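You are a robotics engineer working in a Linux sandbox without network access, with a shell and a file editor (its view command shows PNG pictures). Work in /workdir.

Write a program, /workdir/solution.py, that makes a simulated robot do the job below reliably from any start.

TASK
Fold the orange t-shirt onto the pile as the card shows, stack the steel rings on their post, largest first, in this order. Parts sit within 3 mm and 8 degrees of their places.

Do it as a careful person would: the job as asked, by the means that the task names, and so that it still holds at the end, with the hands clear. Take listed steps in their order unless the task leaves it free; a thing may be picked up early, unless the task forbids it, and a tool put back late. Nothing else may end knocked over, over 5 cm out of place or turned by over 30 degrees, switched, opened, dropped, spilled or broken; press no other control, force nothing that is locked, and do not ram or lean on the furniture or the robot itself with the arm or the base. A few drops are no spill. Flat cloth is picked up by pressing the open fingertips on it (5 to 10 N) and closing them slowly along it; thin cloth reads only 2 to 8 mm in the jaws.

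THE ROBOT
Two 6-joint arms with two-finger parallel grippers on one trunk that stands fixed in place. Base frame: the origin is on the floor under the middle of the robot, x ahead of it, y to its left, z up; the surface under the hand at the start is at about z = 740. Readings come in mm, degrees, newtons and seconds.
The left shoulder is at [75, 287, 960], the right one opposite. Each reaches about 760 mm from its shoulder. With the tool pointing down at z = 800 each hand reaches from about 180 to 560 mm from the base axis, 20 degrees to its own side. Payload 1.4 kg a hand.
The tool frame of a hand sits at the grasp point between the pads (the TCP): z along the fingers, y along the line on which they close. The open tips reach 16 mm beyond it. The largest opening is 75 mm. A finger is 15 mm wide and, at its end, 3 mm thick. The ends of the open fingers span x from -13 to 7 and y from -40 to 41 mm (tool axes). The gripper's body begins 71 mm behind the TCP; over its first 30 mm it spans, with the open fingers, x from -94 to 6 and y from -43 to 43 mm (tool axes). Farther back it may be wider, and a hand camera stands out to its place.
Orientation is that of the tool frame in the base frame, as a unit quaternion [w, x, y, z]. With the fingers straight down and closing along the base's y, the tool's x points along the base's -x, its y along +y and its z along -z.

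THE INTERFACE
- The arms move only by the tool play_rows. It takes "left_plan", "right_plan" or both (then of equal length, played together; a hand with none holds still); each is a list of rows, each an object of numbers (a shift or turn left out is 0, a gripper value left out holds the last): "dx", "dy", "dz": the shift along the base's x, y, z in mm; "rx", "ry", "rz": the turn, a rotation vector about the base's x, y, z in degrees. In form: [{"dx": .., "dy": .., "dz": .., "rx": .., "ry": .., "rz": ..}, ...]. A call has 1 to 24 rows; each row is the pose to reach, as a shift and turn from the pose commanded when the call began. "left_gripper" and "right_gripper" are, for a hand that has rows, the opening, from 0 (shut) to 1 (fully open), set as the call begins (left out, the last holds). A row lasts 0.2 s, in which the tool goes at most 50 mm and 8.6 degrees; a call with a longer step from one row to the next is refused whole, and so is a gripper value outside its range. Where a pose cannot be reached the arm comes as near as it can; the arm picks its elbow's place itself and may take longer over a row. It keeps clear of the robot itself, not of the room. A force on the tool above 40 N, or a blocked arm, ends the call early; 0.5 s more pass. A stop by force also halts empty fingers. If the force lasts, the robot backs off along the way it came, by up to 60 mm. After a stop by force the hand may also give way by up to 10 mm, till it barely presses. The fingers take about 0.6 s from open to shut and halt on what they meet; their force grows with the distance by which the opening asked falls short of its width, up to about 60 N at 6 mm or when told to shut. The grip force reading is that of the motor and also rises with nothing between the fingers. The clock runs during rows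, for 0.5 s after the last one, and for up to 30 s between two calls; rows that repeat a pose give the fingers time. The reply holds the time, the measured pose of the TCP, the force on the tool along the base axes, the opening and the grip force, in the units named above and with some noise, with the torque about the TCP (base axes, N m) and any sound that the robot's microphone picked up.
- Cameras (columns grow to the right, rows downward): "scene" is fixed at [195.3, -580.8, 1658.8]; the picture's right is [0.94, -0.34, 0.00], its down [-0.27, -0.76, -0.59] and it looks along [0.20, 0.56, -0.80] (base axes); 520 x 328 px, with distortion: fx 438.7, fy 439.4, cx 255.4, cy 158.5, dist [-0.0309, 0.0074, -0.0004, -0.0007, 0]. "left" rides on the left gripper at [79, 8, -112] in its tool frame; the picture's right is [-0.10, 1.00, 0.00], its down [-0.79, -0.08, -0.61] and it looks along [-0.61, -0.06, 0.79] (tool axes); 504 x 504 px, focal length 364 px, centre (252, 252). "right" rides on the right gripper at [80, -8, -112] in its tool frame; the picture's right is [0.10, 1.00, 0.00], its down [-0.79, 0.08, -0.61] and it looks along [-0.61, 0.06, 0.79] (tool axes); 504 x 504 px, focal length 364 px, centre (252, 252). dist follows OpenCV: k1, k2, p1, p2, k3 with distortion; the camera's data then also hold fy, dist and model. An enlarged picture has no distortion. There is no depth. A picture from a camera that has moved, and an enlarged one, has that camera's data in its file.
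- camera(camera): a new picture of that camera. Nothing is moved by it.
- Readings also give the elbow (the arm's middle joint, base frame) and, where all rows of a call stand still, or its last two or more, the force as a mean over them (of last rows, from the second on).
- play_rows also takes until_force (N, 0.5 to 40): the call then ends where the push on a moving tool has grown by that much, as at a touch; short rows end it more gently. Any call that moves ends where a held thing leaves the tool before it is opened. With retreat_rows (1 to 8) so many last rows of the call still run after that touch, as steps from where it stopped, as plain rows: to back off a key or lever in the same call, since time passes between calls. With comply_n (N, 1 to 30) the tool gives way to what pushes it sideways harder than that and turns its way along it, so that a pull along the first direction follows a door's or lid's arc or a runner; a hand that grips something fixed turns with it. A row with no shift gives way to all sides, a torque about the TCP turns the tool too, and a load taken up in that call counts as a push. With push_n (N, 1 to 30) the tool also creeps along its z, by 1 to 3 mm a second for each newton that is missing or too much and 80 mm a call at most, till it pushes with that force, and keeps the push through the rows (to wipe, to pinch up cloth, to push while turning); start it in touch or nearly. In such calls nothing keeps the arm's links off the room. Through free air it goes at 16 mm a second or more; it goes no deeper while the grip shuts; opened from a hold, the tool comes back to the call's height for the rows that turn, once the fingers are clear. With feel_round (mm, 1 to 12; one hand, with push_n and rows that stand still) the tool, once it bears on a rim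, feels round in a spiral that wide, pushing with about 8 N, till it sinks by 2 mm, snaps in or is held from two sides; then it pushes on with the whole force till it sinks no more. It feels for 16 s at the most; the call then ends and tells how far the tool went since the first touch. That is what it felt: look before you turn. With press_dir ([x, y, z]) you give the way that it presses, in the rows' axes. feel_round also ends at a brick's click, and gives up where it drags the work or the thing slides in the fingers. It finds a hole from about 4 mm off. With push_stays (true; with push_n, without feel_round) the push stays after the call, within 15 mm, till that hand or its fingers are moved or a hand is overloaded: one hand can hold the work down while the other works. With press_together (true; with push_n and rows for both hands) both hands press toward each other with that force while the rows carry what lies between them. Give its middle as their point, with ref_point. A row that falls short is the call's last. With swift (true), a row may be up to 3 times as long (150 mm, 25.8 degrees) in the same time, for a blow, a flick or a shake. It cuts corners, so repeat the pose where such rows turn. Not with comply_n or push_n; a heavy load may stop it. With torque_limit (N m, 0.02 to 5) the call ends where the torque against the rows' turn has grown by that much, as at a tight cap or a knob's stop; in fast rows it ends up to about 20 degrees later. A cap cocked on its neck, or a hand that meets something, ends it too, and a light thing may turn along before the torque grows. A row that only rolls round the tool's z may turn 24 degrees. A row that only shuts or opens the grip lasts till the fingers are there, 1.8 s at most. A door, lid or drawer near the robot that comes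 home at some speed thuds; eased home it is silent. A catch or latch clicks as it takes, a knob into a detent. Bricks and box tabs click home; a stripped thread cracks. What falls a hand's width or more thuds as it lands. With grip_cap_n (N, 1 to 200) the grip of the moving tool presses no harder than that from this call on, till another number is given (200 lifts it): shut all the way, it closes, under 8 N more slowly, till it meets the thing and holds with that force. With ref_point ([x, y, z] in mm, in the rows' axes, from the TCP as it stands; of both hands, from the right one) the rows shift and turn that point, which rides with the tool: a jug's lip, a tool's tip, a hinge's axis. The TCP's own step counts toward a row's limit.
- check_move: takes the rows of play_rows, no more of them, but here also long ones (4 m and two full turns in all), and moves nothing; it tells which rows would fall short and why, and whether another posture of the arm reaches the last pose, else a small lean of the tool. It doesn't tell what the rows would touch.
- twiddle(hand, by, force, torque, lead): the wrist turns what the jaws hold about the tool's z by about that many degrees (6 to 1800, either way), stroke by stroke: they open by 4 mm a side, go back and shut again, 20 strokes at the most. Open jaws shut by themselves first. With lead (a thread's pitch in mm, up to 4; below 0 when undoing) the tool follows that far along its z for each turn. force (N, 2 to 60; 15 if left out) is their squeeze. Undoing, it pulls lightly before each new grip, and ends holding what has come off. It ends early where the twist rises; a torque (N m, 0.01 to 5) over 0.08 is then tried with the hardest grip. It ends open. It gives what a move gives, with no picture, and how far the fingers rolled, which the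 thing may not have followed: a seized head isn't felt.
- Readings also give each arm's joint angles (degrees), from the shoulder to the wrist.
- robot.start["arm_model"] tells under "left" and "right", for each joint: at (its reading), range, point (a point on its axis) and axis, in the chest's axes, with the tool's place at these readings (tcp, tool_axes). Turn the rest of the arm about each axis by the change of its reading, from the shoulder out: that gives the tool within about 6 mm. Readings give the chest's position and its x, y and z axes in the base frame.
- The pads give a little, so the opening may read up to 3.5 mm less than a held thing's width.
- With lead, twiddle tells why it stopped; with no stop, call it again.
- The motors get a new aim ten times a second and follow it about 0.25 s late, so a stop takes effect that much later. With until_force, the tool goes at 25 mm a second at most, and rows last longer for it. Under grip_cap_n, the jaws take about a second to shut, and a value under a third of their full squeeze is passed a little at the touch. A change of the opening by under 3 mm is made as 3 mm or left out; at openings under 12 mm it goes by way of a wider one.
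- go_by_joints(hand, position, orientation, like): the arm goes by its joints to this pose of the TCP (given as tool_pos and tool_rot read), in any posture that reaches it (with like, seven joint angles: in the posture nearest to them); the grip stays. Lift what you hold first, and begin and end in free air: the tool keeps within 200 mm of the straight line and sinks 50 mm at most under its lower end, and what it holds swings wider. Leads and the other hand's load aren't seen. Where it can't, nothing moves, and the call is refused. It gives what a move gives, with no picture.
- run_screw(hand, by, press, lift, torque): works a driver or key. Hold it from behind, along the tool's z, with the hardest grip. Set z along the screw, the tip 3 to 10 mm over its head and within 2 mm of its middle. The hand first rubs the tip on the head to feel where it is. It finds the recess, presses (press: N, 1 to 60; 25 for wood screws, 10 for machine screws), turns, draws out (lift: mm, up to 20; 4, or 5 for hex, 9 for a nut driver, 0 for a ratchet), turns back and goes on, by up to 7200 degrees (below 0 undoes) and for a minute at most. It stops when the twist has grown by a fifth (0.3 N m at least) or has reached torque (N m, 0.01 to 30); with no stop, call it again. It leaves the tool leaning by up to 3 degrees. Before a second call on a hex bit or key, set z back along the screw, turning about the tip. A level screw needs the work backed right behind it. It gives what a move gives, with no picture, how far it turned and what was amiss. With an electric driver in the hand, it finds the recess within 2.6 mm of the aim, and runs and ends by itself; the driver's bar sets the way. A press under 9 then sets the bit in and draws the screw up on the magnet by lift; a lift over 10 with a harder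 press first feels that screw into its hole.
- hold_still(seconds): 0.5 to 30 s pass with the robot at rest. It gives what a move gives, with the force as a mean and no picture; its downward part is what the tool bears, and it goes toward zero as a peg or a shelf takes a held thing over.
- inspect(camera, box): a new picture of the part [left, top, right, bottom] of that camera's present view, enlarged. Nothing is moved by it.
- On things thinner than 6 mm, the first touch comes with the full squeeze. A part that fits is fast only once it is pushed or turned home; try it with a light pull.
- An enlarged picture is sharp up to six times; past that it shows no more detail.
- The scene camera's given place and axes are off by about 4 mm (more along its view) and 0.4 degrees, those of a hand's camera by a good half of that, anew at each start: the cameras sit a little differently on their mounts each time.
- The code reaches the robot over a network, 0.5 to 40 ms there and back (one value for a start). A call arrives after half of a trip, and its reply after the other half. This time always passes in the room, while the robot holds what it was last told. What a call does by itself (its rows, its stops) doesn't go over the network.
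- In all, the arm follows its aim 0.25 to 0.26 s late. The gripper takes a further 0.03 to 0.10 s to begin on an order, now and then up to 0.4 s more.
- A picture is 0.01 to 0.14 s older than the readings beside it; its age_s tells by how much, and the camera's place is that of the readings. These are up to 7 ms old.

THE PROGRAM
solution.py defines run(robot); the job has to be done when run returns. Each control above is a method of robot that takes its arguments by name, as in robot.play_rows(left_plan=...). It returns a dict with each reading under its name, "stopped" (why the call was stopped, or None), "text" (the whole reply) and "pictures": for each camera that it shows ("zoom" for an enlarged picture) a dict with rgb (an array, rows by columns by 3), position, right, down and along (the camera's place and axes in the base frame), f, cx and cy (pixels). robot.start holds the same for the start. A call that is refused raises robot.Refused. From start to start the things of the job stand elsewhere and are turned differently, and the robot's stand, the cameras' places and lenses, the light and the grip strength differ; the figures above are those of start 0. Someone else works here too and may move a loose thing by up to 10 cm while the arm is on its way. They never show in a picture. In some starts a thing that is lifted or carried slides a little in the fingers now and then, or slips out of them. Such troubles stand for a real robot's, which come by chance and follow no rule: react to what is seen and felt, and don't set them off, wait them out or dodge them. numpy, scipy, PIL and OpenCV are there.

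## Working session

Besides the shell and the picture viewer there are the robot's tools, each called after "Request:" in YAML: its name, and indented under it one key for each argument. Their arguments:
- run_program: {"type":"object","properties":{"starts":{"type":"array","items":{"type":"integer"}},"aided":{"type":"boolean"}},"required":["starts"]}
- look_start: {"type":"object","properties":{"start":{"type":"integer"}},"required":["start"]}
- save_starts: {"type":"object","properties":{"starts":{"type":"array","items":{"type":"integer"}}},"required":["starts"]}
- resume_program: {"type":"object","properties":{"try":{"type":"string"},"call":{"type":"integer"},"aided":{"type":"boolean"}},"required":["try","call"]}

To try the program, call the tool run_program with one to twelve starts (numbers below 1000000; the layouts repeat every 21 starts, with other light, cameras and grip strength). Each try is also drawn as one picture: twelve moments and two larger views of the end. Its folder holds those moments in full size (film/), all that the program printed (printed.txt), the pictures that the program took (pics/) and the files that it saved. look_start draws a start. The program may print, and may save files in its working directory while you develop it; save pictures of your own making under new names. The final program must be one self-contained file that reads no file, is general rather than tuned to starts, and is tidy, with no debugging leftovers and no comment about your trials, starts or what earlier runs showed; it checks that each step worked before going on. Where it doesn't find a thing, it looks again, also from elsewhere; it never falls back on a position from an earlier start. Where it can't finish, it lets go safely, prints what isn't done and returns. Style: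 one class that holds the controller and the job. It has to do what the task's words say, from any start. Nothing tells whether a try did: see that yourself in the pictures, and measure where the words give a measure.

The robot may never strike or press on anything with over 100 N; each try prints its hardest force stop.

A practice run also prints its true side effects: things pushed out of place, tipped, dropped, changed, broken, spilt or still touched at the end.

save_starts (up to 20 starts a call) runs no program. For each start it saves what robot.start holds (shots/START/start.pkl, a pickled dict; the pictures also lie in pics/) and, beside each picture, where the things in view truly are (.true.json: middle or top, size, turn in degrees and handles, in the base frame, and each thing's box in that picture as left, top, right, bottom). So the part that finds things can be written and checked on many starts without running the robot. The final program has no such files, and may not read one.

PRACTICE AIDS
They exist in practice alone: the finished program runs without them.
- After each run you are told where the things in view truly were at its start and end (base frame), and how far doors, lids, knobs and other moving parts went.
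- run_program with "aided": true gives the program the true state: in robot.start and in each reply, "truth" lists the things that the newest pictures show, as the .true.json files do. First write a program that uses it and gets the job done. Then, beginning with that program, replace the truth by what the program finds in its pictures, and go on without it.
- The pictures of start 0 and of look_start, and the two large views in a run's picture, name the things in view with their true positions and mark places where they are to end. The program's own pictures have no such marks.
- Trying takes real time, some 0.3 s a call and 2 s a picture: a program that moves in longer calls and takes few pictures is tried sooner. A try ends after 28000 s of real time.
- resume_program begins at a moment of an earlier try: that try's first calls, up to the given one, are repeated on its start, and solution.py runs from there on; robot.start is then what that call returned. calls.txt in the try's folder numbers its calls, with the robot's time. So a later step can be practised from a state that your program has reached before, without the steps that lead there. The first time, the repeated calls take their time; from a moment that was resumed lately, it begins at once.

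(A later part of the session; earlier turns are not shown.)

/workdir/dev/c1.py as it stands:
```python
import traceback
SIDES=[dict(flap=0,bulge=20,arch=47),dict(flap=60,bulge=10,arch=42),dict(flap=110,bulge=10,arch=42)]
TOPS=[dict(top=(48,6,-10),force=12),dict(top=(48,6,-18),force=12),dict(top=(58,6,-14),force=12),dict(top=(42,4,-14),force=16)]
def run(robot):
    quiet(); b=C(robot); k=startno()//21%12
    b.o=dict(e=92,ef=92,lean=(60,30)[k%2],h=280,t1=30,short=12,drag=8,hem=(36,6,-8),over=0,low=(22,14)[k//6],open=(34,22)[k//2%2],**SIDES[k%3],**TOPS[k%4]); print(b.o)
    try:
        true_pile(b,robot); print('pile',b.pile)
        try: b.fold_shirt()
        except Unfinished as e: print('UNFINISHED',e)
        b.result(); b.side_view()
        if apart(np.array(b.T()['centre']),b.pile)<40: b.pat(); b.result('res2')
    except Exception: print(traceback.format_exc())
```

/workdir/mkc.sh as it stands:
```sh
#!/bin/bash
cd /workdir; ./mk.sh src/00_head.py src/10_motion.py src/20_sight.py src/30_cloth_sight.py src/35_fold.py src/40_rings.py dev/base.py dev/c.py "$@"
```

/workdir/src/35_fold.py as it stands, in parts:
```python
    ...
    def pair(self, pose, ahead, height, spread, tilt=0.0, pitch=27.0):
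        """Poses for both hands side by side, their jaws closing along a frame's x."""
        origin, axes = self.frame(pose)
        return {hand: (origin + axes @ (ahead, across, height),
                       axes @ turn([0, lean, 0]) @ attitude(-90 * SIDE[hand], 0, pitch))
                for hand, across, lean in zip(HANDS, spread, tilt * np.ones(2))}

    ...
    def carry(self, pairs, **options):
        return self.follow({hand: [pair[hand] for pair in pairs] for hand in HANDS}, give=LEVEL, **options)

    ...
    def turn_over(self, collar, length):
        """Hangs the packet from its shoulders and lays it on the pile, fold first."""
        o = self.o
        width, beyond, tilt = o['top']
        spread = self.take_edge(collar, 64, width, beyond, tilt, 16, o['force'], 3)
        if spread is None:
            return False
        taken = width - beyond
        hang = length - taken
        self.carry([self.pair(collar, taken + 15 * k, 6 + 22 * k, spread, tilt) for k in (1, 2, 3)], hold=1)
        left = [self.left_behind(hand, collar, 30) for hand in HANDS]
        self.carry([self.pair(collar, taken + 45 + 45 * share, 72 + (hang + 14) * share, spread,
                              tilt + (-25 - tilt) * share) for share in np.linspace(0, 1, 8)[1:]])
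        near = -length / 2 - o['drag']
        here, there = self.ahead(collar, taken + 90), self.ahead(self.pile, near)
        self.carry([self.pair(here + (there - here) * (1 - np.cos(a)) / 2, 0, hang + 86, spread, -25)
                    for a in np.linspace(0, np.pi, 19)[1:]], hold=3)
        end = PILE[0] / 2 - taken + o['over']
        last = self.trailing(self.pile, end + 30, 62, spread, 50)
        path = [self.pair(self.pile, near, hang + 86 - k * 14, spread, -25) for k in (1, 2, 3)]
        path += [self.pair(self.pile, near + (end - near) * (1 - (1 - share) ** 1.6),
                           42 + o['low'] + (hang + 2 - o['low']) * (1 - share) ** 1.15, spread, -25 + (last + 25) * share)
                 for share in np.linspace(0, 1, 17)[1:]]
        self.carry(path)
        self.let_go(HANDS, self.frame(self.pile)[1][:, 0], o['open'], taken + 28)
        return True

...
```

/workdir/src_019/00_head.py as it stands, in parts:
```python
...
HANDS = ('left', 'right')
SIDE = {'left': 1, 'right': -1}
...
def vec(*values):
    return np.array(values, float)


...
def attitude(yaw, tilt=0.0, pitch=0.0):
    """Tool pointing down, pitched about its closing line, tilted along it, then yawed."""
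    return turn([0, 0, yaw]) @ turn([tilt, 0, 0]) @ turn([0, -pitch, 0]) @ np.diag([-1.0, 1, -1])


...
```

```bash
cd /workdir; cat src/20_sight.py src/30_cloth_sight.py; cat t6.py; cat fk.py fake.py lib.py grid.py
```

```text
    # --------------------------------------------------------------- pictures

    def look(self, camera, box=None):
        """A picture with its camera's place; the box, if given, is enlarged."""
        if box is None:
            picture = self.call('camera', camera=camera)['pictures'][camera]
        else:
            box = [int(side) for side in box]
            picture = self.call('inspect', camera=camera, box=box)['pictures']['zoom']
        pivot = self.state.get(camera + '_tool_pos', picture['position'])
        return dict(rgb=np.asarray(picture['rgb'], np.float32), eye=vec(*picture['position']),
                    axes=np.column_stack([picture[k] for k in ('right', 'down', 'along')]),
                    f=picture['f'], centre=vec(picture['cx'], picture['cy']) - 0.5,
                    pivot=vec(*pivot), on_hand=camera in HANDS)

    @staticmethod
    def corrected(view, swing, shift=0):
        """The view of a camera that is truly turned about its pivot, and shifted, by this much."""
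        rot = turn(swing)
        return dict(view, axes=rot @ view['axes'],
                    eye=view['pivot'] + shift + rot @ (view['eye'] - view['pivot']))

    @staticmethod
    def project(view, points):
        d = (points - view['eye']) @ view['axes']
        return view['f'] * d[..., :2] / np.maximum(d[..., 2:], 1) + view['centre']

    @staticmethod
    def ground(view, pixels, height):
        """Where the rays through pixels meet a level."""
        flat = (pixels - view['centre']) / view['f']
        rays = np.concatenate([flat, np.ones_like(flat[..., :1])], -1) @ view['axes'].T
        return view['eye'] + rays * (height - view['eye'][2]) / np.minimum(rays[..., 2:], -1e-3)

    @staticmethod
    def sample(image, pixels):
        grid = pixels.astype(np.float32)
        return cv2.remap(image, grid[..., 0], grid[..., 1], cv2.INTER_LINEAR,
                         borderMode=cv2.BORDER_REPLICATE)

    def traced(self, view, points, tangents):
        """Pixels of an outline, and its normals there."""
        pixels = self.project(view, points)
        along = self.project(view, points + 0.01 * tangents) - pixels
        along /= np.linalg.norm(along, axis=-1, keepdims=True) + 1e-12
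        return pixels, along[..., ::-1] * [-1, 1]

    @staticmethod
    def tones(view):
        return np.log(cv2.GaussianBlur(view['rgb'], (0, 0), 0.8) + 25)

    def grain(self, view):
        """The direction of the edge at each pixel, as a doubled angle that fades where there is none."""
        gy, gx = np.gradient(self.tones(view), axis=(0, 1))
        xx, xy, yy = (cv2.GaussianBlur((a * b).sum(2), (0, 0), 0.9)
                      for a, b in ((gx, gx), (gx, gy), (gy, gy)))
        return np.dstack([xx - yy, 2 * xy]) / (xx + yy + 6e-4)[..., None]

    def evidence(self, view, grain, points, tangents):
        """For each of many outlines, how well it lies on edges: from 0 to 1."""
        pixels, normal = self.traced(view, points, tangents)
        seen = self.sample(grain, pixels)
        fit = seen[..., 0] * (normal[..., 0] ** 2 - normal[..., 1] ** 2)
        fit += seen[..., 1] * 2 * normal[..., 0] * normal[..., 1]
        return (fit * ((pixels >= 0) & (pixels < grain.shape[1::-1])).all(-1)).mean(-1)

    def snap(self, image, outline, start, spread, reaches, least, falling=False):
        """Fits the parameters of an outline to the nearest edges across it.

        Gives them with the share of the outline that ends up on an edge."""
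        x = start
        for reach in reaches:
            pixels, normal = outline(x)
            steps = np.arange(-reach - 0.75, reach + 0.8, 0.5)
            cuts = self.sample(image, pixels[:, None] + normal[:, None] * steps[:, None])
            rise = cuts[:, 2:] - cuts[:, :-2]
            power = -rise if falling else np.linalg.norm(rise, axis=-1)
            steps, index = steps[1:-1], np.arange(len(pixels))
            best = np.clip((power / (1 + (steps / reach) ** 2)).argmax(1), 1, len(steps) - 2)
            a, b, c = (power[index, best + k] for k in (-1, 0, 1))
            across = steps[best] + np.clip(0.25 * (a - c) / np.minimum(a - 2 * b + c, -1e-9), -1, 1)
            found = pixels + normal * across[:, None]
            good = (b > least) & ((found > 2) & (found < vec(*image.shape[1::-1]) - 3)).all(1)

            def misses(x):
                off = ((outline(x)[0] - found) * normal).sum(1)[good] / (0.3 + 0.1 * reach)
                return np.r_[np.sign(off) * np.sqrt(np.log1p(off ** 2)), (x - start) / spread]

            x = least_squares(misses, x, x_scale=spread, max_nfev=15).x
        return x, (np.abs(misses(x)[:-len(x)]) < 1.3).sum() / len(pixels)

    @staticmethod
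    def in_sight(view, pixels):
        """Which pixels lie in the picture and clear of the camera's own shut fingers."""
        across, down = np.moveaxis((pixels - view['centre']) / view['f'], -1, 0)
        clear = (np.abs(across) > 0.72 * (down + 0.21)) & (down < 0.38) | (not view['on_hand'])
        return clear & ((pixels >= 2) & (pixels < vec(*view['rgb'].shape[1::-1]) - 3)).all(-1)

    def from_above(self, view, image, height, xs, ys):
        """An image of the view laid on a level, the places of its pixels, and which of them are seen."""
        places = np.dstack(np.meshgrid(np.arange(*xs), np.arange(*ys), [height], indexing='ij'))
        pixels = self.project(view, places)
        return self.sample(image, pixels), places, self.in_sight(view, pixels)

    # ----------------------------------------------------------- seeing cloth

    @staticmethod
    def cloth(view):
        """1 where the picture shows orange cloth, print and all, else 0."""
        red, green, blue = cv2.split(cv2.GaussianBlur(view['rgb'], (0, 0), 0.8))
        warm = ((red - blue > 0.46 * (red + 10)) & (green > 0.36 * red) & (red > 50)).astype(np.uint8)
        warm = cv2.morphologyEx(warm, cv2.MORPH_OPEN, np.ones((3, 3)))
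        outlines = cv2.findContours(warm, cv2.RETR_EXTERNAL, cv2.CHAIN_APPROX_NONE)[0]
        return cv2.drawContours(warm, outlines, -1, 1, cv2.FILLED).astype(np.float32)

    def rim(self, view):
        """The pixels at which the cloth borders on the bare table."""
        cloth = self.cloth(view)
        bare = ((view['rgb'].min(2) > 60) & (cloth == 0)).astype(np.uint8)
        bare = cv2.dilate(cv2.erode(bare, np.ones((3, 3))), np.ones((9, 9)))
        pixels = np.argwhere((cv2.dilate(cloth, np.ones((3, 3))) > cv2.erode(cloth, np.ones((3, 3))))
                             & (bare > 0))[:, ::-1]
        return pixels[self.in_sight(view, pixels)]

    @staticmethod
    def frame(pose):
        """Origin on the table, and axes, of a thing at x, y and yaw."""
        return vec(pose[0], pose[1], TABLE), turn([0, 0, pose[2]])

    def local(self, pose, points):
        origin, axes = self.frame(pose)
        return ((points - origin) @ axes)[..., :2]

    @staticmethod
    def outside(points, outline):
        """How far points lie outside an outline; below zero within it."""
        sides = np.roll(outline, -1, 0) - outline
        ways = points[:, None] - outline
        ways -= np.clip((ways * sides).sum(-1) / (sides ** 2).sum(-1), 0, 1)[..., None] * sides
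        nearest = np.linalg.norm(ways, axis=-1).argmin(1)
        way, side = ways[np.arange(len(points)), nearest], sides[nearest]
        return np.linalg.norm(way, axis=1) * np.sign(side[:, 0] * way[:, 1] - side[:, 1] * way[:, 0])

    def locate(self, view, outline, height):
        """The rough pose at which an outline covers cloth best, and how well it does: up to 1."""
        cloth, places, seen = self.from_above(view, self.cloth(view), height, (0, 900, 4), (-600, 800, 4))
        signs, middle, best = np.float32((2 * cloth - 1) * seen), outline.mean(0), (None, -1)
        for yaw in range(-28, 29, 4):
            rot = turn([0, 0, yaw])[:2, :2]
            corners = np.int32((outline - middle) @ rot.T / 4 + 90.5)[:, ::-1]
            stamp = cv2.fillPoly(np.zeros((181, 181), np.float32), [corners], 1)
            scores = cv2.filter2D(signs, -1, 2 * stamp - cv2.dilate(stamp, np.ones((15, 15))),
                                  borderType=cv2.BORDER_CONSTANT)
            scores /= cv2.dilate(stamp, np.ones((15, 15))).sum()
            if scores.max() > best[1]:
                place = places.reshape(-1, 3)[scores.argmax(), :2] - rot @ middle
                best = vec(*place, yaw), scores.max()
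        return best

    def fit_outline(self, views, outline, height, poses, trust=1.0):
        """One pose of an outline that suits all views, each of which has shown it at a rough pose.

        Also gives how the first view's camera is truly turned and shifted."""
        rims = []
        for view, pose in zip(views, poses):
            pixels = self.rim(view)
            near = np.abs(self.outside(self.local(pose, self.ground(view, pixels, height)), outline)) < 30
            rims.append(pixels[near][::1 + near.sum() // 200])
        doubts = np.concatenate([np.repeat([3.0 if view['on_hand'] else 0.4, 4.0], 3) for view in views])

        def misses(x, scale):
            off = np.concatenate([
                self.outside(self.local(x, self.ground(self.corrected(view, *skew), pixels, height)), outline)
                for view, pixels, skew in zip(views, rims, x[3:].reshape(-1, 2, 3))])
            return np.r_[np.sign(off) * np.sqrt(np.log1p((off / scale) ** 2)), trust * x[3:] / doubts]

        x = np.r_[poses[0], 0 * doubts]
        for scale in (15, 5, 2):
            x = least_squares(misses, x, args=[scale], max_nfev=20).x
        return x[:3], x[3:9].reshape(2, 3)

    def fit_box(self, points, yaw):
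        """Pose and size of the rectangle that a rim follows, its length within 45 degrees of a yaw."""
        centre, _, angle = cv2.minAreaRect(np.float32(points[:, :2]))
        pose = vec(*centre, (angle - yaw + 45) % 90 - 45 + yaw)
        x = least_squares(lambda x: self.outside(self.local(x, points), BOX * x[3:]),
                          np.r_[pose, np.ptp(self.local(pose, points), axis=0)], loss='soft_l1', f_scale=3).x
        return x[:3], x[3:]

    def edge_near(self, view, place, outward, span=28, half=12):
        """How far beyond a place the cloth's edge lies in a view from close by, or None."""
        along, across = np.meshgrid(np.arange(-span, span) + 0.5, np.arange(-half, half + 1))
        pixels = self.project(view, place + along[..., None] * outward
                              + across[..., None] * np.cross(UP, outward))
        cuts = self.sample(self.cloth(view), pixels)
        cuts = cuts[(cuts[:, :3].mean(1) > 0.9) & (cuts[:, -3:].mean(1) < 0.1)]
        return np.median(cuts.sum(1)) - span if len(cuts) > half / 2 else None
from lib import *
import sys
J.bend=52; J.o=dict(t1=30)
def gap(P):
    pts=[]
    for h in HANDS:
        at,rot=P[h]; B=np.array([(x,y,z) for x in np.linspace(-94,6,8) for y in (-43,0,43) for z in (-71,-86,-101)])
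        B=np.vstack([B,[(x,0,z) for z in np.linspace(16,-71,6) for x in (-13-.93*(16-z),)]])
        pts.append(at+(B-TIP)@rot.T)
    return np.linalg.norm(pts[0][:,None]-pts[1],axis=-1).min()
for pile in (vec(290,-92,0),vec(290,-177,3),vec(293,-240,2),vec(305,-255,6),vec(341,-236,3)):
  for tilt in (-25,-40):
    print('pile',pile,'tilt',tilt)
    spread=vec(64,-64); hang=185; near=-120; end=72
    here,there=vec(380,215,0),J.ahead(pile,near)
    path=[J.pair(here+(there-here)*(1-np.cos(a))/2,0,hang+86,spread,tilt) for a in np.linspace(0,np.pi,19)]
    last=J.trailing(pile,end+30,62,spread,50)
    path+=[J.pair(pile,near,hang+86-k*14,spread,tilt) for k in (1,2,3)]
    path+=[J.pair(pile,near+(end-near)*(1-(1-s)**1.6),60+(hang-16)*(1-s)**1.15,spread,tilt+(last-tilt)*s) for s in np.linspace(0,1,17)[1:]]
    q={h:J.reach(h,*path[0][h],give=LEVEL) for h in HANDS}
    for i,p in enumerate(path):
        out=[];P={}
        for h in HANDS:
            n=J.solve(h,*p[h],q[h],give=LEVEL); step=np.abs(n-q[h]).max(); q[h]=n; P[h]=at,rot=J.pose(h,n)
            out.append(f"{at.round()} m{np.linalg.norm(at-p[h][0]):.0f} a{turn_of(p[h][1].T@rot).round()} s{step:.0f}"+(f" q{n.round()}" if h=='right' else ''))
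        if i in (12,15,18,21,23,25,37): print('  ',i,*out,f'gap {gap(P):.0f}')
import cv2
def pic(s,c):
    if c=='scene':
        p=dict(st['pictures']['scene']); return p
    j=s.j; tcp,rot=s.p[c]; sg=S.SIDE[c]
    ax=rot@np.array([[-.1*sg,1,0],[-.79,-.08*sg,-.61],[-.61,-.06*sg,.79]]).T; eye=tcp+rot@[79,8*sg,-112]
    im=np.full((504,504,3),190,np.uint8); v=dict(eye=eye,axes=ax,f=364,centre=np.array([251.5,251.5]))
    t=[t for t in st['truth'] if t['name']=='orange t-shirt'][0]; C=np.array(t['own_corners']); o=(C[0]+C[1])/2; yaw=S.heading(t['neck']-o)
    s.nb=getattr(s,'nb',0)+(c=='left' and tcp[2]>1000)
    out=S.SHIRT if s.nb<3 else S.BOX*[440,185]+[220,0] if s.nb<5 else S.BOX*[225,185]+[170,-70]
    uv=np.dstack(np.meshgrid(np.arange(504.),np.arange(504.))); G=j.ground(v,uv,743); P=j.local([o[0],o[1],yaw],G)
    m=cv2.fillPoly(np.zeros((1000,1000),np.uint8),[np.int32(out+300)],1); m=cv2.remap(m,np.float32(P[...,0]+300),np.float32(P[...,1]+300),0)
    im[m>0]=(230,120,50)
    return dict(rgb=im,position=eye,right=ax[:,0],down=ax[:,1],along=ax[:,2],f=364,cx=252,cy=252)
R.camera=lambda s,camera: dict(s.st,stopped=None,pictures={camera:pic(s,camera)})
R.inspect=lambda s,camera,box: dict(s.st,stopped=None,pictures={'zoom':pic(s,camera)})
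pr=R.play_rows
def play(s,**a):
    r=pr(s,**a)
    for h in S.HANDS:
        if h+'_gripper' in a: s.st[h+'_opening']=r[h+'_opening']=max(3,75*a[h+'_gripper'])
    return dict(r,text='')
R.play_rows=play
# kinematic stand-in, to catch coding errors before a real try
import pickle,json,glob,sys,os,importlib.util,numpy as np
n=int(sys.argv[1]); spec=importlib.util.spec_from_file_location('sol','/workdir/solution.py'); S=importlib.util.module_from_spec(spec); spec.loader.exec_module(S)
st=pickle.load(open(f'/workdir/shots/{n%21}/start.pkl','rb'))
th={}
for f in glob.glob(f'/workdir/shots/{n%21}/**/*.true.json',recursive=True):
    for t in json.load(open(f))['things']: th[(t['name'],t['centre'][2])]=t
st['truth']=list(th.values())
class R:
    start=st
    class Refused(Exception): pass
    def __init__(s): s.j=S.Job(s); s.st=dict(st); s.p={h:s.j.chain(h,s.j.joints(h))[:2] for h in S.HANDS}; s.q={h:s.j.joints(h) for h in S.HANDS}
    def play_rows(s,**a):
        for h in S.HANDS:
            if h+'_plan' in a:
                p0,R0=s.p[h]; assert 1<=len(a[h+'_plan'])<=24
                for r in a[h+'_plan']:
                    p=p0+[r['dx'],r['dy'],r['dz']]; Rr=S.turn([r['rx'],r['ry'],r['rz']])@R0
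                    assert np.linalg.norm(p-s.p[h][0])<50 and np.linalg.norm(S.turn_of(Rr@s.p[h][1].T))<8.6
                    s.p[h]=(p,Rr); s.q[h]=s.j.solve(h,p,Rr,s.q[h],np.zeros(3),(5,5,5))
                s.st[h+'_joint angles']=np.insert(s.q[h],2,0).tolist(); s.st[h+'_tool_pos']=p.tolist(); s.st['clock']=round(s.st['clock']+.5+.2*len(a[h+'_plan']),1)
        return dict(s.st,stopped=None)
    def camera(s,camera): return dict(s.st,stopped=None)
d=f'/tmp/f_start{n}'; os.makedirs(d,exist_ok=True); os.chdir(d)
if hasattr(S,'FAKE'): S.FAKE()
if len(sys.argv)>2: exec(open(sys.argv[2]).read())
S.run(R())
import cv2,numpy as np,glob,pickle,importlib.util,re,json,ast
np.set_printoptions(precision=1,suppress=True,linewidth=170)
spec=importlib.util.spec_from_file_location('sol','/workdir/solution.py'); S=importlib.util.module_from_spec(spec); spec.loader.exec_module(S)
globals().update({k:v for k,v in vars(S).items() if not k.startswith('__')})
class R0: start=pickle.load(open('/workdir/shots/0/start.pkl','rb'))
J=S.Job(R0)
def camview(h,q):
    tcp,rot=J.chain(h,q)[:2]; sg=SIDE[h]
    ax=rot@np.array([[-.1*sg,1,0],[-.79,-.08*sg,-.61],[-.61,-.06*sg,.79]]).T
    return dict(eye=tcp+rot@[79,8*sg,-112],axes=ax,f=364,centre=np.array([251.5,251.5]),on_hand=True,rgb=np.zeros((504,504,3)),pivot=tcp)
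import sys,glob,cv2,numpy as np,re
# grid.py runprefix names(,) cols scale
ds=sorted(glob.glob(f'runs/{sys.argv[1]}*'),key=lambda d:(d.split('_')[0],int(re.search(r'start(\d+)',d).group(1)))); ims=[]; sc=float(sys.argv[4]); cols=int(sys.argv[3])
for d in ds:
    for n in sys.argv[2].split(','):
        for f in sorted(glob.glob(f'{d}/{n}.png')):
            im=cv2.resize(cv2.imread(f),None,fx=sc,fy=sc,interpolation=cv2.INTER_AREA)
            cv2.putText(im,d[5:].replace('start','')+' '+f.split('/')[-1][:-4],(3,14),0,.45,(0,255,0),1); ims.append(im)
H=max(i.shape[0] for i in ims); W=max(i.shape[1] for i in ims)
ims=[np.pad(i,((0,H-i.shape[0]),(0,W-i.shape[1]),(0,0))) for i in ims]
while len(ims)%cols: ims.append(ims[0]*0)
cv2.imwrite('pics/m.png',np.vstack([np.hstack(ims[i:i+cols]) for i in range(0,len(ims),cols)]))
```

```bash
cd /workdir; cat src/40_rings.py; cat dev/r2.py
```

```text
    # ---------------------------------------------------------- seeing rings

    @staticmethod
    def ring_edges(centre, size, eye, rot=np.eye(3), count=48):
        """The rim and the hole on a ring's top face, and its lower rim where it faces the eye."""
        toward = (eye - centre) @ rot
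        bearing = np.arctan2(toward[..., 1:2], toward[..., :1])
        whole = np.linspace(0, 2 * np.pi, count, endpoint=False)
        angle = bearing + np.r_[whole, whole[::2], np.linspace(-1, 1, count // 4)]
        radius = np.repeat([size / 2, HOLE / 2, size / 2], [count, count // 2, count // 4])
        level = np.repeat([THICK / 2, -THICK / 2], [count + count // 2, count // 4]) + 0 * angle
        points = np.stack([radius * np.cos(angle), radius * np.sin(angle), level], -1)
        tangents = np.stack([-np.sin(angle), np.cos(angle), 0 * angle], -1)
        return centre[..., None, :] + points @ rot.T, tangents @ rot.T

    def fit_ring(self, view, size, guesses, spread):
        """The best of the guessed centres, refined: centre, tilt, and how well it fits."""
        scores = self.evidence(view, self.grain(view), *self.ring_edges(guesses, size, view['eye']))

        def outline(x):
            return self.traced(view, *self.ring_edges(x[:3], size, view['eye'], turn([*x[3:], 0]), 96))

        x, share = self.snap(self.tones(view), outline, np.r_[guesses[scores.argmax()], 0, 0],
                             spread, (6, 3, 2, 2), 0.03)
        return x[:3], x[3:], share

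    @staticmethod
    def blueness(view):
        rgb = cv2.GaussianBlur(view['rgb'], (0, 0), 0.7)
        return (rgb[..., 2] - rgb[..., 0]) / (rgb[..., 2] + rgb[..., 0] + 30)

    def rough_plate(self, view):
        """Centre and turn of the largest blue patch on the table that is about the plate's size."""
        count, labels, stats, _ = cv2.connectedComponentsWithStats(
            cv2.morphologyEx((self.blueness(view) > 0.25).astype(np.uint8), cv2.MORPH_CLOSE, np.ones((5, 5))))
        for i in 1 + np.argsort(-stats[1:, 4]):
            points = self.ground(view, np.argwhere(labels == i)[:, ::-1], PLATE_TOP)[:, :2]
            centre, sides, angle = cv2.minAreaRect(points.astype(np.float32))
            if np.abs(vec(*sides) - PLATE).max() < 12:
                return vec(*centre, PLATE_TOP), angle
        return None

    def fit_plate(self, view, centre, axes, doubt):
        """The post's foot, the plate's axes and how well they fit, all as this camera reads them."""
        run = np.linspace(-0.47, 0.47, 30)[:, None]
        ways = [turn([0, 0, 90 * k])[:, 0] for k in range(4)]
        points = PLATE * np.vstack([run * way + np.cross(way, UP) / 2 for way in ways])
        tangents = np.repeat(ways, len(run), 0)

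        def outline(x):
            rot = turn(x[3:]) @ axes
            return self.traced(view, x[:3] + points @ rot.T, tangents @ rot.T)

        x, share = self.snap(self.blueness(view), outline, np.r_[centre, 0, 0, 0],
                             vec(15, 15, 10, doubt, doubt, 2 * doubt), (36, 16, 6, 3, 2), 0.05, falling=True)
        return x[:3], turn(x[3:]) @ axes, share

    def rings_in(self, view, plate):
        """What looks like a loose ring in a view from above, each with the clutter around it."""
        rgb, places, seen = self.from_above(view, view['rgb'], TABLE + THICK, (300, 790), (-540, 200))
        grain = self.grain(dict(rgb=rgb)) * seen[..., None]
        x, y = np.meshgrid(*[np.arange(-36, 37)] * 2)
        double, radii = 2 * np.arctan2(y, x), np.arange(13, 33)

        def circle(radius):
            band = np.exp(-2 * (np.hypot(x, y) - radius) ** 2)
            return sum(cv2.filter2D(grain[..., k], -1, band * part(double) / band.sum())
                       for k, part in enumerate((np.cos, np.sin)))

        scores = np.dstack([circle(radius) for radius in radii]) + 0.4 * circle(HOLE / 2)[..., None]
        best, rings = scores.max(2) * (apart(places, plate) > 38), []
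        while best.max() > 0.6:
            peak = np.unravel_index(best.argmax(), best.shape)
            size = min(RINGS, key=lambda size: abs(np.log(size / 2 / radii[scores[peak].argmax()])))
            rings.append(dict(centre=places[peak] - UP * THICK / 2, size=size, score=best.max()))
            best[apart(places, places[peak]) < size / 2 + 12] = 0
        clutter = self.clutter(rgb, places, seen, plate, rings)
        for ring in rings:
            others = apart(clutter, ring['centre']) > ring['size'] / 2 + 2
            ring['clutter'] = clutter[others] - flat(ring['centre'])
        return rings

    @staticmethod
    def clutter(rgb, places, seen, plate, rings):
        """Points on all that isn't bare table, each at the height that it may reach."""
        tone = np.log(cv2.GaussianBlur(rgb, (0, 0), 2) + 10)
        tone -= np.median(tone[seen & (places[..., 0] > 430) & (places[..., 0] < 680)], axis=0)
        odd = ((np.ptp(tone, axis=2) > 0.13) | (tone.mean(2) < -1.0)) & seen
        tops = TALL * cv2.morphologyEx(odd.astype(np.uint8), cv2.MORPH_OPEN, np.ones((9, 9)))
        known = [(ring['centre'], ring['size'] / 2, TABLE + THICK) for ring in rings]
        known += [(plate, 40, PLATE_TOP), (plate, RINGS[0] / 2, PLATE_TOP + 36), (plate, 7, PLATE_TOP + POST)]
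        for centre, radius, _ in known:
            tops[apart(places, centre) < radius + 18] = 0
        for centre, radius, top in known:
            tops[apart(places, centre) < radius] = top
        points = np.dstack([places[..., :2], tops])[::5, ::5].reshape(-1, 3)
        return points[points[:, 2] > 0]

    def survey(self, viewpoints):
        """Looks over the post and the rings with the right hand's camera."""
        self.park('left')
        views = []
        for x, y in viewpoints:
            self.travel({'right': (vec(x, y, 975), attitude(0))}, 0, hold=1)
            view = self.look('right')
            plate = self.rough_plate(view)
            views.append((view, plate))
            self.plate = self.plate or plate
        self.loose = [] if self.plate is None else [
            ring for view, plate in views for ring in self.rings_in(view, (plate or self.plate)[0])]

    # --------------------------------------------------------- stacking rings

    def room(self, place, rot, width, clutter):
        """The least gap between the hand, with its fingertips at a place, and what stands around."""
        shell = [(x, side * (width / 2 + 3 + 0.3 * back), 16 - back) for back in np.linspace(0, 87, 8)
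                 for x in (7, -3 - 0.45 * back, -13 - 0.93 * back) for side in (1, -1)]
        shell += [(x, y, -71) for x in (-94, -44, 6) for y in (-25, 0, 25)]
        shell += [(x, y, z) for x in (30, 62, 98) for y in (-26, 0, 26) for z in (-95, -130)]
        points = place + (shell - TIP) @ rot.T
        centre, axes = self.frame(self.pile)
        pile = [centre + axes @ (u, v, TALL + 10 - TABLE) for u in np.linspace(-125, 125, 26)
                for v in np.linspace(-105, 105, 22)]
        things = np.vstack([clutter, pile])
        things = things[apart(things, place) < 200]
        gaps = np.maximum(apart(points[:, None], things), points[:, None, 2] - things[:, 2])
        return gaps.min(initial=100)

    def grasp_for(self, hand, centre, size, clutter, leans=LEANS, bend=48):
        """Room, lean and attitude of the most upright grasp that the hand has room for."""
        place, bearing, best = flat(centre) + (TABLE + 3) * UP, self.bearing(hand, centre), None
        for lean in leans:
            for swing in (0, 20, -20, 40, -40, 60, -60, 80, -80, 100, -100):
                rot = attitude(bearing + swing, 0, lean)
                if self.can_reach(hand, place, rot, bend):
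                    grasp = self.room(place, rot, min(size + 22, OPEN), clutter), lean, rot
                    if grasp[0] > 12:
                        return grasp
                    best = grasp if best is None or grasp[0] > best[0] + 2 else best
        return best

    def best_grasp(self, ring):
        """Hand, lean and attitude for taking a ring; the right hand, upright, if it can."""
        clutter, options = ring['clutter'] + flat(ring['centre']), []
        for hand in ('right', 'left'):
            grasp = (self.grasp_for(hand, ring['centre'], ring['size'], clutter)
                     or self.grasp_for(hand, ring['centre'], ring['size'], clutter, LEANS[-2:], 36))
            if grasp:
                options.append((grasp[1] + 10 * (hand == 'left') + 5 * max(12 - grasp[0], 0), hand, *grasp[1:]))
            if options and options[0][0] < 10:
                break
        if not options:
            raise Unfinished('a ring lies out of reach')
        return min(options, key=lambda option: option[0])[1:]

    def ring_near(self, hand, size, centre, span):
        """The ring of this size that lies on the table about here, as the hand's camera sees it."""
        steps = np.linspace(-span, span, 2 * span // 3 * 2 + 1)
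        guesses = flat(centre) + [(x, y, TABLE + THICK / 2) for x in steps for y in steps]
        found, _, share = self.fit_ring(self.look(hand), size, guesses, vec(6, 6, 5, 4, 4))
        return found if share > 0.5 and abs(found[2] - TABLE - THICK / 2) < 26 else None

    def rise(self, hand):
        self.move({hand: (flat(self.aim(hand)[0]) + CARRY * UP, None)}, pace=25)

    def holds(self, hand, size):
        return abs(self.opening(hand) - size + 1.5) < 3.5

    @staticmethod
    def tips_for(centre, lean, rot, height=0):
        """Where the fingertips hold a ring on the table, or the place this high on their way to it."""
        low = flat(centre + rot @ (TIP - (-4 + 0.12 * lean, 0, 12))) + (TABLE + 0.17 * lean) * UP
        return low + rot[:, 2] * height / rot[2, 2]

    def pick_ring(self, ring):
        """Takes a ring off the table, looking at it on the way down. Gives the hand and its lean."""
        size = ring['size']
        for _ in range(3):
            hand, lean, rot = self.best_grasp(ring)
            self.park('right' if hand == 'left' else 'left')
            self.travel({hand: (self.tips_for(ring['centre'], lean, rot, CARRY - TABLE), rot)},
                        min(size + 22, OPEN), hold=1)
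            centre = self.ring_near(hand, size, ring['centre'], 45)
            if centre is None:
                return None
            ring['centre'] = centre
            if self.can_reach(hand, self.tips_for(centre, lean, rot), rot):
                break
        self.move({hand: (self.tips_for(centre, lean, rot, 32), rot)}, pace=25, hold=1)
        self.settle([hand], 5, 1)
        centre = self.ring_near(hand, size, centre, 18)
        if centre is not None:
            self.touch_down({hand: (self.tips_for(centre, lean, rot), rot)}, 2)
            self.grip([hand], 0, 2)
            if not self.holds(hand, size):
                self.grip([hand], min(size + 22, OPEN), 2)
        self.rise(hand)
        return (hand, lean) if self.holds(hand, size) else None

    def bring_near(self, ring, hand, lean):
        """Puts the held ring down left of the pile, where the right hand can take it upright."""
        size = ring['size']
        tops = [(other['centre'], TABLE + THICK) for other in self.loose if other['size'] != size]
        clutter = np.array([flat(centre) + (x, y, top) for centre, top in tops + [(self.plate[0], TALL)]
                            for x in (-30, 0, 30) for y in (-30, 0, 30)])
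        spots = [vec(x, self.pile[1] + y, TABLE + THICK / 2)
                 for x in range(280, 440, 30) for y in range(165, 320, 30)]
        for spot in sorted(spots, key=lambda spot: apart(spot, self.plate[0])):
            if apart(clutter, spot).min() < 60:
                continue
            down = self.grasp_for(hand, spot, size, clutter, [lean])
            up = self.grasp_for('right', spot, size, clutter, [0], 56)
            if down and up and min(down[0], up[0]) > 12:
                break
        else:
            raise Unfinished('no free place to take a ring afresh')
        place, rot = self.tips_for(spot, lean, down[2]), down[2]
        self.travel({hand: (flat(place) + CARRY * UP, rot)})
        if not self.holds(hand, size):
            return False
        self.move({hand: (place + 25 * UP, rot)}, pace=25)
        self.touch_down({hand: (place, rot)}, 2)
        self.grip([hand], min(size + 22, OPEN), 2)
        self.rise(hand)
        ring.update(centre=spot, clutter=clutter - flat(spot))
        return True

    def sight_post(self):
        """Finds the post from close by, in the attitude in which the rings will go onto it."""
        foot, angle = self.plate
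        grasps = (self.grasp_for('right', foot, RINGS[0], np.zeros((0, 3)), [0], bend) for bend in (56, 48, 36))
        rot = next(filter(None, grasps), (0, 0, attitude(self.bearing('right', foot))))[2]
        self.travel({'right': (flat(foot) + CARRY * UP, rot)}, OPEN, hold=1)
        foot, angle = self.rough_plate(self.look('right')) or self.plate
        self.move({'right': (foot + (POST + 14) * UP, rot)}, pace=25, hold=1)
        view = self.look('right', CLOSE_UP)
        foot, angle = self.rough_plate(view) or (foot, angle)
        foot, axes, share = self.fit_plate(view, foot, turn([0, 0, angle]), 4)
        self.rise('right')
        if share < 0.6:
            raise Unfinished('the post was not found')
        self.plate, self.post = (foot, angle), (foot, axes, rot)

    def sight_hole(self, size):
        """The lower mouth of the held ring's hole in the tool, the way from it to the post's top,
        and the ring's tilt against the plate."""
        view = self.look('right', CLOSE_UP)
        tcp, rot = self.pose('right', point=TCP)
        foot, axes, plate_share = self.fit_plate(view, *self.post[:2], 1.5)
        guesses = tcp + [(x, y, z) for x in range(-22, 12) for y in range(-4, 5) for z in range(0, 26)] @ rot.T
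        centre, tilt, ring_share = self.fit_ring(view, size, guesses, vec(4, 4, 4, 5, 5))
        if min(plate_share, ring_share) < 0.4:
            return None
        normal = turn([*tilt, 0])[:, 2]
        mouth = centre - normal * THICK / 2
        level = turn(np.degrees(np.cross(axes[:, 2], UP)))
        self.post = foot, axes, self.post[2]
        return ((mouth - tcp) @ rot, level @ (foot + POST * axes[:, 2] - mouth),
                np.degrees(np.cross(normal, axes[:, 2])))

    def line_up(self, size, rot):
        """Brings the held ring's hole just over the post, by sight. Gives the gap that is left."""
        hand, mouth = 'right', vec(-5, 0, 18)
        self.move({hand: (self.post[0] + (POST + 18) * UP, rot)}, pace=20, point=mouth, hold=1)
        for tried in range(8):
            seen = self.sight_hole(size) if self.holds(hand, size) else None
            if seen is None:
                return None
            mouth, way, tilt = seen
            if tried and -11 < way[2] and np.hypot(*way[:2]) < 1 + 0.15 * tried:
                return -way[2]
            if not tried and np.linalg.norm(tilt) > 3:
                rot = turn(tilt * min(1, 10 / np.linalg.norm(tilt))) @ rot
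            place = self.pose(hand, point=mouth)[0] + way + (6 if tried else 8) * UP
            self.goal[hand] = self.solve(hand, place, rot, self.goal[hand], mouth)
            self.alight([hand])
        return None

    def thread_ring(self, size, seat):
        """Lowers the held ring over the post and leaves it at its seat."""
        hand, (foot, _, rot) = 'right', self.post
        self.travel({hand: (flat(foot) + CARRY * UP, rot)})
        for _ in range(4):
            gap = self.line_up(size, rot) if self.holds(hand, size) else None
            if gap is not None:
                self.nudge(hand, -(gap + 18) * UP)
                seen = self.sight_hole(size) if self.holds(hand, size) else None
                if seen is not None and seen[1][2] > 7 and np.hypot(*seen[1][:2]) < 3.5:
                    self.nudge(hand, flat(seen[1]) - max(POST - seat - seen[1][2], 1) * UP, 8)
                    self.grip([hand], min(size + 16, OPEN), 2)
            self.rise(hand)
            if not self.holds(hand, size):
                break

    def is_stacked(self, size, seat):
        """Whether a ring of this size lies level on the post at its seat."""
        foot, axes, rot = self.post
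        self.move({'right': (foot + (POST + 28) * UP, rot)}, OPEN, hold=1)
        view = self.look('right', CLOSE_UP)
        foot, axes, _ = self.fit_plate(view, foot, axes, 1.5)
        place = foot + (seat + THICK / 2) * axes[:, 2]
        guesses = place + [(x, y, 0) for x in range(-3, 4) for y in range(-3, 4)]
        centre, _, share = self.fit_ring(view, size, guesses, vec(3, 3, 3, 3, 3))
        self.rise('right')
        return share > 0.45 and np.linalg.norm(centre - place) < 6

    def stack_ring(self, size, seat):
        def promise(ring):
            return ring['score'] - 0.3 * sum(apart(ring['centre'], place) < 30 for place in self.missed)

        ring = max((ring for ring in self.loose if ring['size'] == size), key=promise, default=None)
        if ring is None:
            return False
        self.missed.append(ring['centre'])
        for _ in range(3):
            grasp = self.pick_ring(ring)
            if grasp is None:
                return False
            if grasp == ('right', 0):
                self.thread_ring(size, seat)
                if not self.holds('right', size):
                    return self.is_stacked(size, seat)
            if not self.bring_near(ring, *grasp):
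                return False
        return False

    def stack_rings(self):
        viewpoints = [[(400, -80), (400, -260)], [(430, -170), (370, 0), (380, -330)]]
        for tried in range(2):
            if self.plate is None:
                self.survey(viewpoints[tried])
        if self.plate is None:
            raise Unfinished('the post was not found')
        self.sight_post()
        for count, size in enumerate(RINGS):
            self.missed = []
            for tried in range(6):
                if self.stack_ring(size, count * THICK):
                    break
                self.survey(viewpoints[tried % 2])
            else:
                raise Unfinished(f'the {size:.0f} mm ring is not on the post')
            self.loose = [ring for ring in self.loose if ring['size'] != size]
H='right'
class R2(Dev):
    def keep(s,name,view): 
        s.k+=1; pickle.dump(dict(view,rgb=view['rgb'].astype(np.uint8),rot=s.pose(H)[1],truth=s.state.get('truth'),post=s.post,opening=s.opening(H)),open(f'v{s.k:03d}_{name}.pkl','wb'))
    def look(s,c,box=None):
        v=Job.look(s,c,box); s.keep('zoom' if box else c,v); return v
    def tr(s,size): return [A(*t['centre'],t['tilt']) for t in s.state.get('truth',[]) if 'ring' in t['name'] and t['size'][0]==size]
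    def survey(s,vp):
        Job.survey(s,vp); print('survey',s.plate,[(int(r['size']),r['centre'][:2].astype(int).tolist(),round(float(r['score']),2)) for r in s.loose])
    def fit_ring(s,v,size,*a):
        r=Job.fit_ring(s,v,size,*a); print(f'  ring v{s.k}',r[0],r[1],round(r[2],2),'true',s.tr(size)); return r
    def fit_plate(s,*a):
        r=Job.fit_plate(s,*a); print('  plate',r[0],np.degrees(r[1][:2,2]),round(r[2],2)); return r
    def sight_hole(s,size):
        r=Job.sight_hole(s,size)
        if r: t=s.tr(size); print('  HOLE mouth',r[0],'way',r[1],'tilt',r[2],'miss',s.miss(H),'F',s.state['right_force'],'TOP',t and t[0][:3]+r[1]-6*UP)
        return r
    def best_grasp(s,ring):
        r=Job.best_grasp(s,ring); print('PICK',ring['size'],ring['centre'],r[0],r[1],round((heading(r[2][:,1])-90-s.bearing(r[0],ring['centre'])+180)%360-180)); return r
    def pick_ring(s,ring):
        r=Job.pick_ring(s,ring); s.log(f'picked {r}',r[0] if r else H); return r
    def touch_down(s,t,*a,**k):
        Job.touch_down(s,t,*a,**k)
        for h in t: s.log('down',h)
    def is_stacked(s,*a):
        r=Job.is_stacked(s,*a); s.log(f'STACKED {a} {r}',H); return r
def run(robot):
    quiet(); b=R2(robot); b.k=0
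    b.park('left'); b.travel({H:(A(300,-200,990),attitude(0))},0); b.cam(H); T=b.state['truth']; b.cam('scene')
    t=max([t for t in T+b.state['truth']+robot.start['truth'] if t['name'].startswith('folded')],key=lambda t:t['centre'][2]); b.pile=(A(*t['centre'][:2],0),rv([0,0,t['yaw']+90]))
    try: b.stack_rings()
    except Unfinished as e: print('UNFINISHED',e)
```

```bash
cd /workdir; python3 - <<'E'
import re
p='src/35_fold.py'; s=open(p).read()
s=s.replace("""attitude(-90 * SIDE[hand], 0, pitch))
                for hand, across, lean in zip(HANDS, spread, tilt * np.ones(2))}""","""attitude(-90 * SIDE[hand], 0, back))
                for hand, across, lean, back in zip(HANDS, spread, tilt * np.ones(2), pitch * np.ones(2))}""")
s=s.replace("""        self.carry([self.pair(here + (there - here) * (1 - np.cos(a)) / 2, 0, hang + 86, spread, -25)
                    for a in np.linspace(0, np.pi, 19)[1:]], hold=3)""","""        pitch = vec(np.interp(self.pile[1], (-230, -130), (42, 30)), 27)
        self.carry([self.pair(here + (there - here) * share, 0, hang + 86, spread, -25, 27 + (pitch - 27) * share)
                    for share in (1 - np.cos(np.linspace(0, np.pi, 19)[1:])) / 2], hold=3)""")
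s=s.replace("hang + 86 - k * 14, spread, -25) for k","hang + 86 - k * 14, spread, -25, pitch) for k")
s=s.replace("** 1.15, spread, -25 + (last + 25) * share)","** 1.15, spread, -25 + (last + 25) * share, pitch)")
open(p,'w').write(s)
p='t6.py'; s=open(p).read()
s=s.replace("for tilt in (-25,-40):","for tilt in (-25,):\n    pitch=vec(np.interp(pile[1], (-230, -130), (42, 30)), 27)")
s=s.replace("hang+86,spread,tilt) for a","hang+86,spread,tilt,27+(pitch-27)*(1-np.cos(a))/2) for a").replace("k*14,spread,tilt)","k*14,spread,tilt,pitch)").replace("tilt+(last-tilt)*s)","tilt+(last-tilt)*s,pitch)")
open(p,'w').write(s)
E
./mkc.sh dev/c1.py; python3 t6.py; python3 fake.py 504 /workdir/fk.py; tail -5 /tmp/f_start504/log.txt
```

```text
pile [290. -92.   0.] tilt -25
   12 [ 223.   49. 1011.] m0 a[-0. -0.  0.] s7 [ 222.  -79. 1011.] m0 a[0. 0. 0.] s6 q[ 64. -26. 121.  50.  98. -35.] gap 50
   15 [ 184.   -7. 1011.] m0 a[-0. -0.  0.] s3 [ 184. -135. 1011.] m0 a[-0. -0. -0.] s4 q[ 68. -41. 127.  59. 100. -31.] gap 51
   18 [ 170.  -28. 1011.] m0 a[-0. -0.  0.] s0 [ 170. -156. 1011.] m0 a[-0. -0. -0.] s1 q[ 71. -47. 128.  64. 102. -29.] gap 51
   21 [170. -28. 969.] m0 a[ 0.  0. -0.] s3 [ 170. -156.  969.] m0 a[0. 0. 0.] s3 q[ 71. -50. 139.  57. 102. -29.] gap 51
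   23 [207. -28. 945.] m0 a[ 0.  0. -0.] s6 [ 207. -156.  945.] m0 a[0. 0. 0.] s10 q[ 47. -42. 140.  50.  84. -45.] gap 51
   25 [241. -28. 921.] m0 a[-0. -0.  0.] s5 [ 241. -156.  921.] m0 a[0. 0. 0.] s7 q[ 34. -29. 138.  46.  74. -55.] gap 51
   37 [362. -28. 800.] m0 a[-0. -0.  0.] s6 [ 362. -156.  800.] m0 a[ 0. -0. -0.] s5 q[ 14.  46.  86.  71.  57. -75.] gap 51
pile [ 290. -177.    3.] tilt -25
   12 [ 220.  -20. 1011.] m0 a[-0. -0.  0.] s6 [ 225. -148. 1011.] m0 a[0. 0. 0.] s8 q[ 49. -40. 127.  57.  88. -49.] gap 59
   15 [ 181.  -93. 1011.] m0 a[-0. -0.  0.] s4 [ 187. -221. 1011.] m0 a[0. 0. 0.] s9 q[ 29. -56. 129.  73.  76. -65.] gap 62
   18 [ 167. -119. 1011.] m0 a[-0. -0.  0.] s1 [ 174. -247. 1011.] m0 a[0. 0. 0.] s4 q[  4. -57. 128.  84.  63. -89.] gap 63
   21 [ 167. -119.  969.] m0 a[ 0.  0. -0.] s3 [ 174. -247.  969.] m0 a[-0. -0. -0.] s4 q[  4. -63. 138.  79.  63. -89.] gap 63
   23 [ 204. -117.  945.] m0 a[ 0.  0. -0.] s5 [ 210. -245.  945.] m0 a[0. 0. 0.] s8 q[  3. -47. 140.  69.  63. -90.] gap 63
   25 [ 238. -116.  921.] m0 a[-0. -0.  0.] s5 [ 244. -243.  921.] m0 a[0. 0. 0.] s8 q[  3. -31. 138.  61.  63. -90.] gap 63
   37 [ 359. -109.  800.] m0 a[-0. -0.  0.] s6 [ 365. -237.  800.] m0 a[ 0. -0. -0.] s5 q[  3.  47.  85.  78.  63. -90.] gap 63
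pile [ 293. -240.    2.] tilt -25
   12 [ 223.  -65. 1011.] m0 a[-0. -0.  0.] s5 [ 226. -193. 1011.] m0 a[0. 0. 0.] s9 q[ 33. -46. 128.  63.  79. -61.] gap 69
   15 [ 185. -149. 1011.] m0 a[-0. -0.  0.] s4 [ 189. -277. 1011.] m0 a[0. 7. 0.] s5 q[ -6. -54. 126.  85.  67. -97.] gap 63
   18 [ 171. -180. 1011.] m0 a[-0. -0.  0.] s1 [ 175. -308. 1011.] m0 a[ 1. 19. -0.] s3 q[  8. -59. 127.  85.  85. -85.] gap 41
   21 [ 171. -180.  969.] m0 a[ 0.  0. -0.] s3 [ 175. -308.  969.] m0 a[-0. 14.  0.] s7 q[ -19.  -60.  136.   85.   69. -110.] gap 51
   23 [ 208. -179.  945.] m0 a[ 0.  0. -0.] s5 [ 212. -307.  945.] m0 a[-0.  6.  0.] s8 q[ -22.  -43.  138.   77.   63. -115.] gap 66
   25 [ 242. -178.  921.] m0 a[-0. -0.  0.] s5 [ 246. -306.  921.] m0 a[0. 0. 0.] s8 q[ -20.  -27.  136.   69.   60. -115.] gap 77
   37 [ 363. -174.  800.] m0 a[-0. -2.  0.] s3 [ 367. -301.  800.] m0 a[0. 0. 0.] s4 q[ -7.  39.  95.  70.  66. -99.] gap 83
pile [ 305. -255.    6.] tilt -25
   12 [ 229.  -83. 1011.] m0 a[-0. -0.  0.] s6 [ 239. -211. 1011.] m0 a[0. 0. 0.] s13 q[ 19. -43. 127.  66.  70. -76.] gap 69
   15 [ 192. -172. 1011.] m0 a[-0. -0.  0.] s5 [ 205. -299. 1011.] m0 a[ 0. 11.  0.] s8 q[ -14.  -49.  125.   85.   67. -109.] gap 54
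   18 [ 179. -204. 1011.] m0 a[-0. -0.  0.] s1 [ 192. -331. 1011.] m0 a[ 0. 22.  0.] s1 q[ -16.  -53.  126.   85.   76. -110.] gap 37
   21 [ 179. -204.  969.] m0 a[ 0.  0. -0.] s3 [ 192. -331.  970.] m1 a[-6. 14. 10.] s5 q[ -26.  -44.  131.   85.   69. -115.] gap 50
   23 [ 216. -200.  945.] m0 a[ 0.  0. -0.] s5 [ 229. -327.  945.] m0 a[-0. 14.  1.] s6 q[ -20.  -45.  139.   70.   68. -115.] gap 50
   25 [ 249. -196.  921.] m0 a[-0. -0.  0.] s5 [ 263. -324.  921.] m0 a[0. 9. 1.] s6 q[ -19.  -32.  140.   61.   65. -115.] gap 62
   37 [ 370. -184.  800.] m0 a[-0. -1.  0.] s3 [ 383. -311.  800.] m0 a[0. 0. 0.] s2 q[ -11.   19.  124.   37.   61. -110.] gap 80
pile [ 341. -236.    3.] tilt -25
   12 [ 258.  -64. 1011.] m0 a[-0. -0.  0.] s5 [ 263. -192. 1011.] m0 a[0. 0. 0.] s10 q[ 25. -38. 126.  59.  74. -69.] gap 69
   15 [ 229. -148. 1011.] m0 a[-0. -0.  0.] s4 [ 235. -276. 1011.] m0 a[0. 0. 0.] s14 q[ -14.  -41.  125.   81.   57. -108.] gap 75
   18 [ 218. -178. 1011.] m0 a[-0. -0.  0.] s1 [ 225. -306. 1011.] m0 a[-0.  7.  0.] s1 q[ -21.  -42.  124.   84.   61. -115.] gap 64
   21 [ 218. -178.  969.] m0 a[ 0.  0. -0.] s3 [ 225. -306.  969.] m0 a[-0.  7.  0.] s4 q[ -21.  -45.  135.   76.   61. -115.] gap 64
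   23 [ 255. -176.  945.] m0 a[ 0.  0. -0.] s4 [ 261. -304.  945.] m0 a[0. 1. 0.] s7 q[ -20.  -31.  134.   68.   58. -115.] gap 75
   25 [ 289. -175.  921.] m0 a[-0. -0.  0.] s4 [ 295. -302.  921.] m0 a[-0. -0. -0.] s6 q[ -15.  -18.  132.   60.   59. -111.] gap 77
   37 [ 410. -168.  800.] m0 a[-0. -0.  0.] s3 [ 416. -296.  800.] m0 a[0. 0. 0.] s3 q[  -6.   39.   92.   63.   65. -100.] gap 79
  [121] carried t=233.7 rt=9 | [ 356.4 -105.8  798.2] e[-0.7  2.2 -5.8] z[-0.4 -0.6] Fz0.5 o3 | [ 363.4 -235.3  801.9] e[-0.4  0.8 -2.1] z[-0.5  0.4] Fz0.2 o3
  [121] laid t=233.7 rt=9 | [ 356.4 -105.8  798.2] e[-0.7  2.2 -5.8] z[-0.4 -0.6] Fz0.5 o3 | [ 363.4 -235.3  801.9] e[-0.4  0.8 -2.1] z[-0.5  0.4] Fz0.2 o3
  laid [[-87, 306, 2], [-72, 639, 2], [276, 711, 3], [256, 206, 3], [354, 455, 2]] top 8.0
  freed [[-87, 306, 2], [-72, 639, 2], [276, 711, 3], [256, 206, 3], [354, 455, 2]] top 8.0
RESULT rect [[-72, 639], [-87, 306], [256, 206], [276, 711]] own [[-87, 306, 2], [-72, 639, 2], [276, 711, 3], [256, 206, 3], [354, 455, 2]] top 8.0
```

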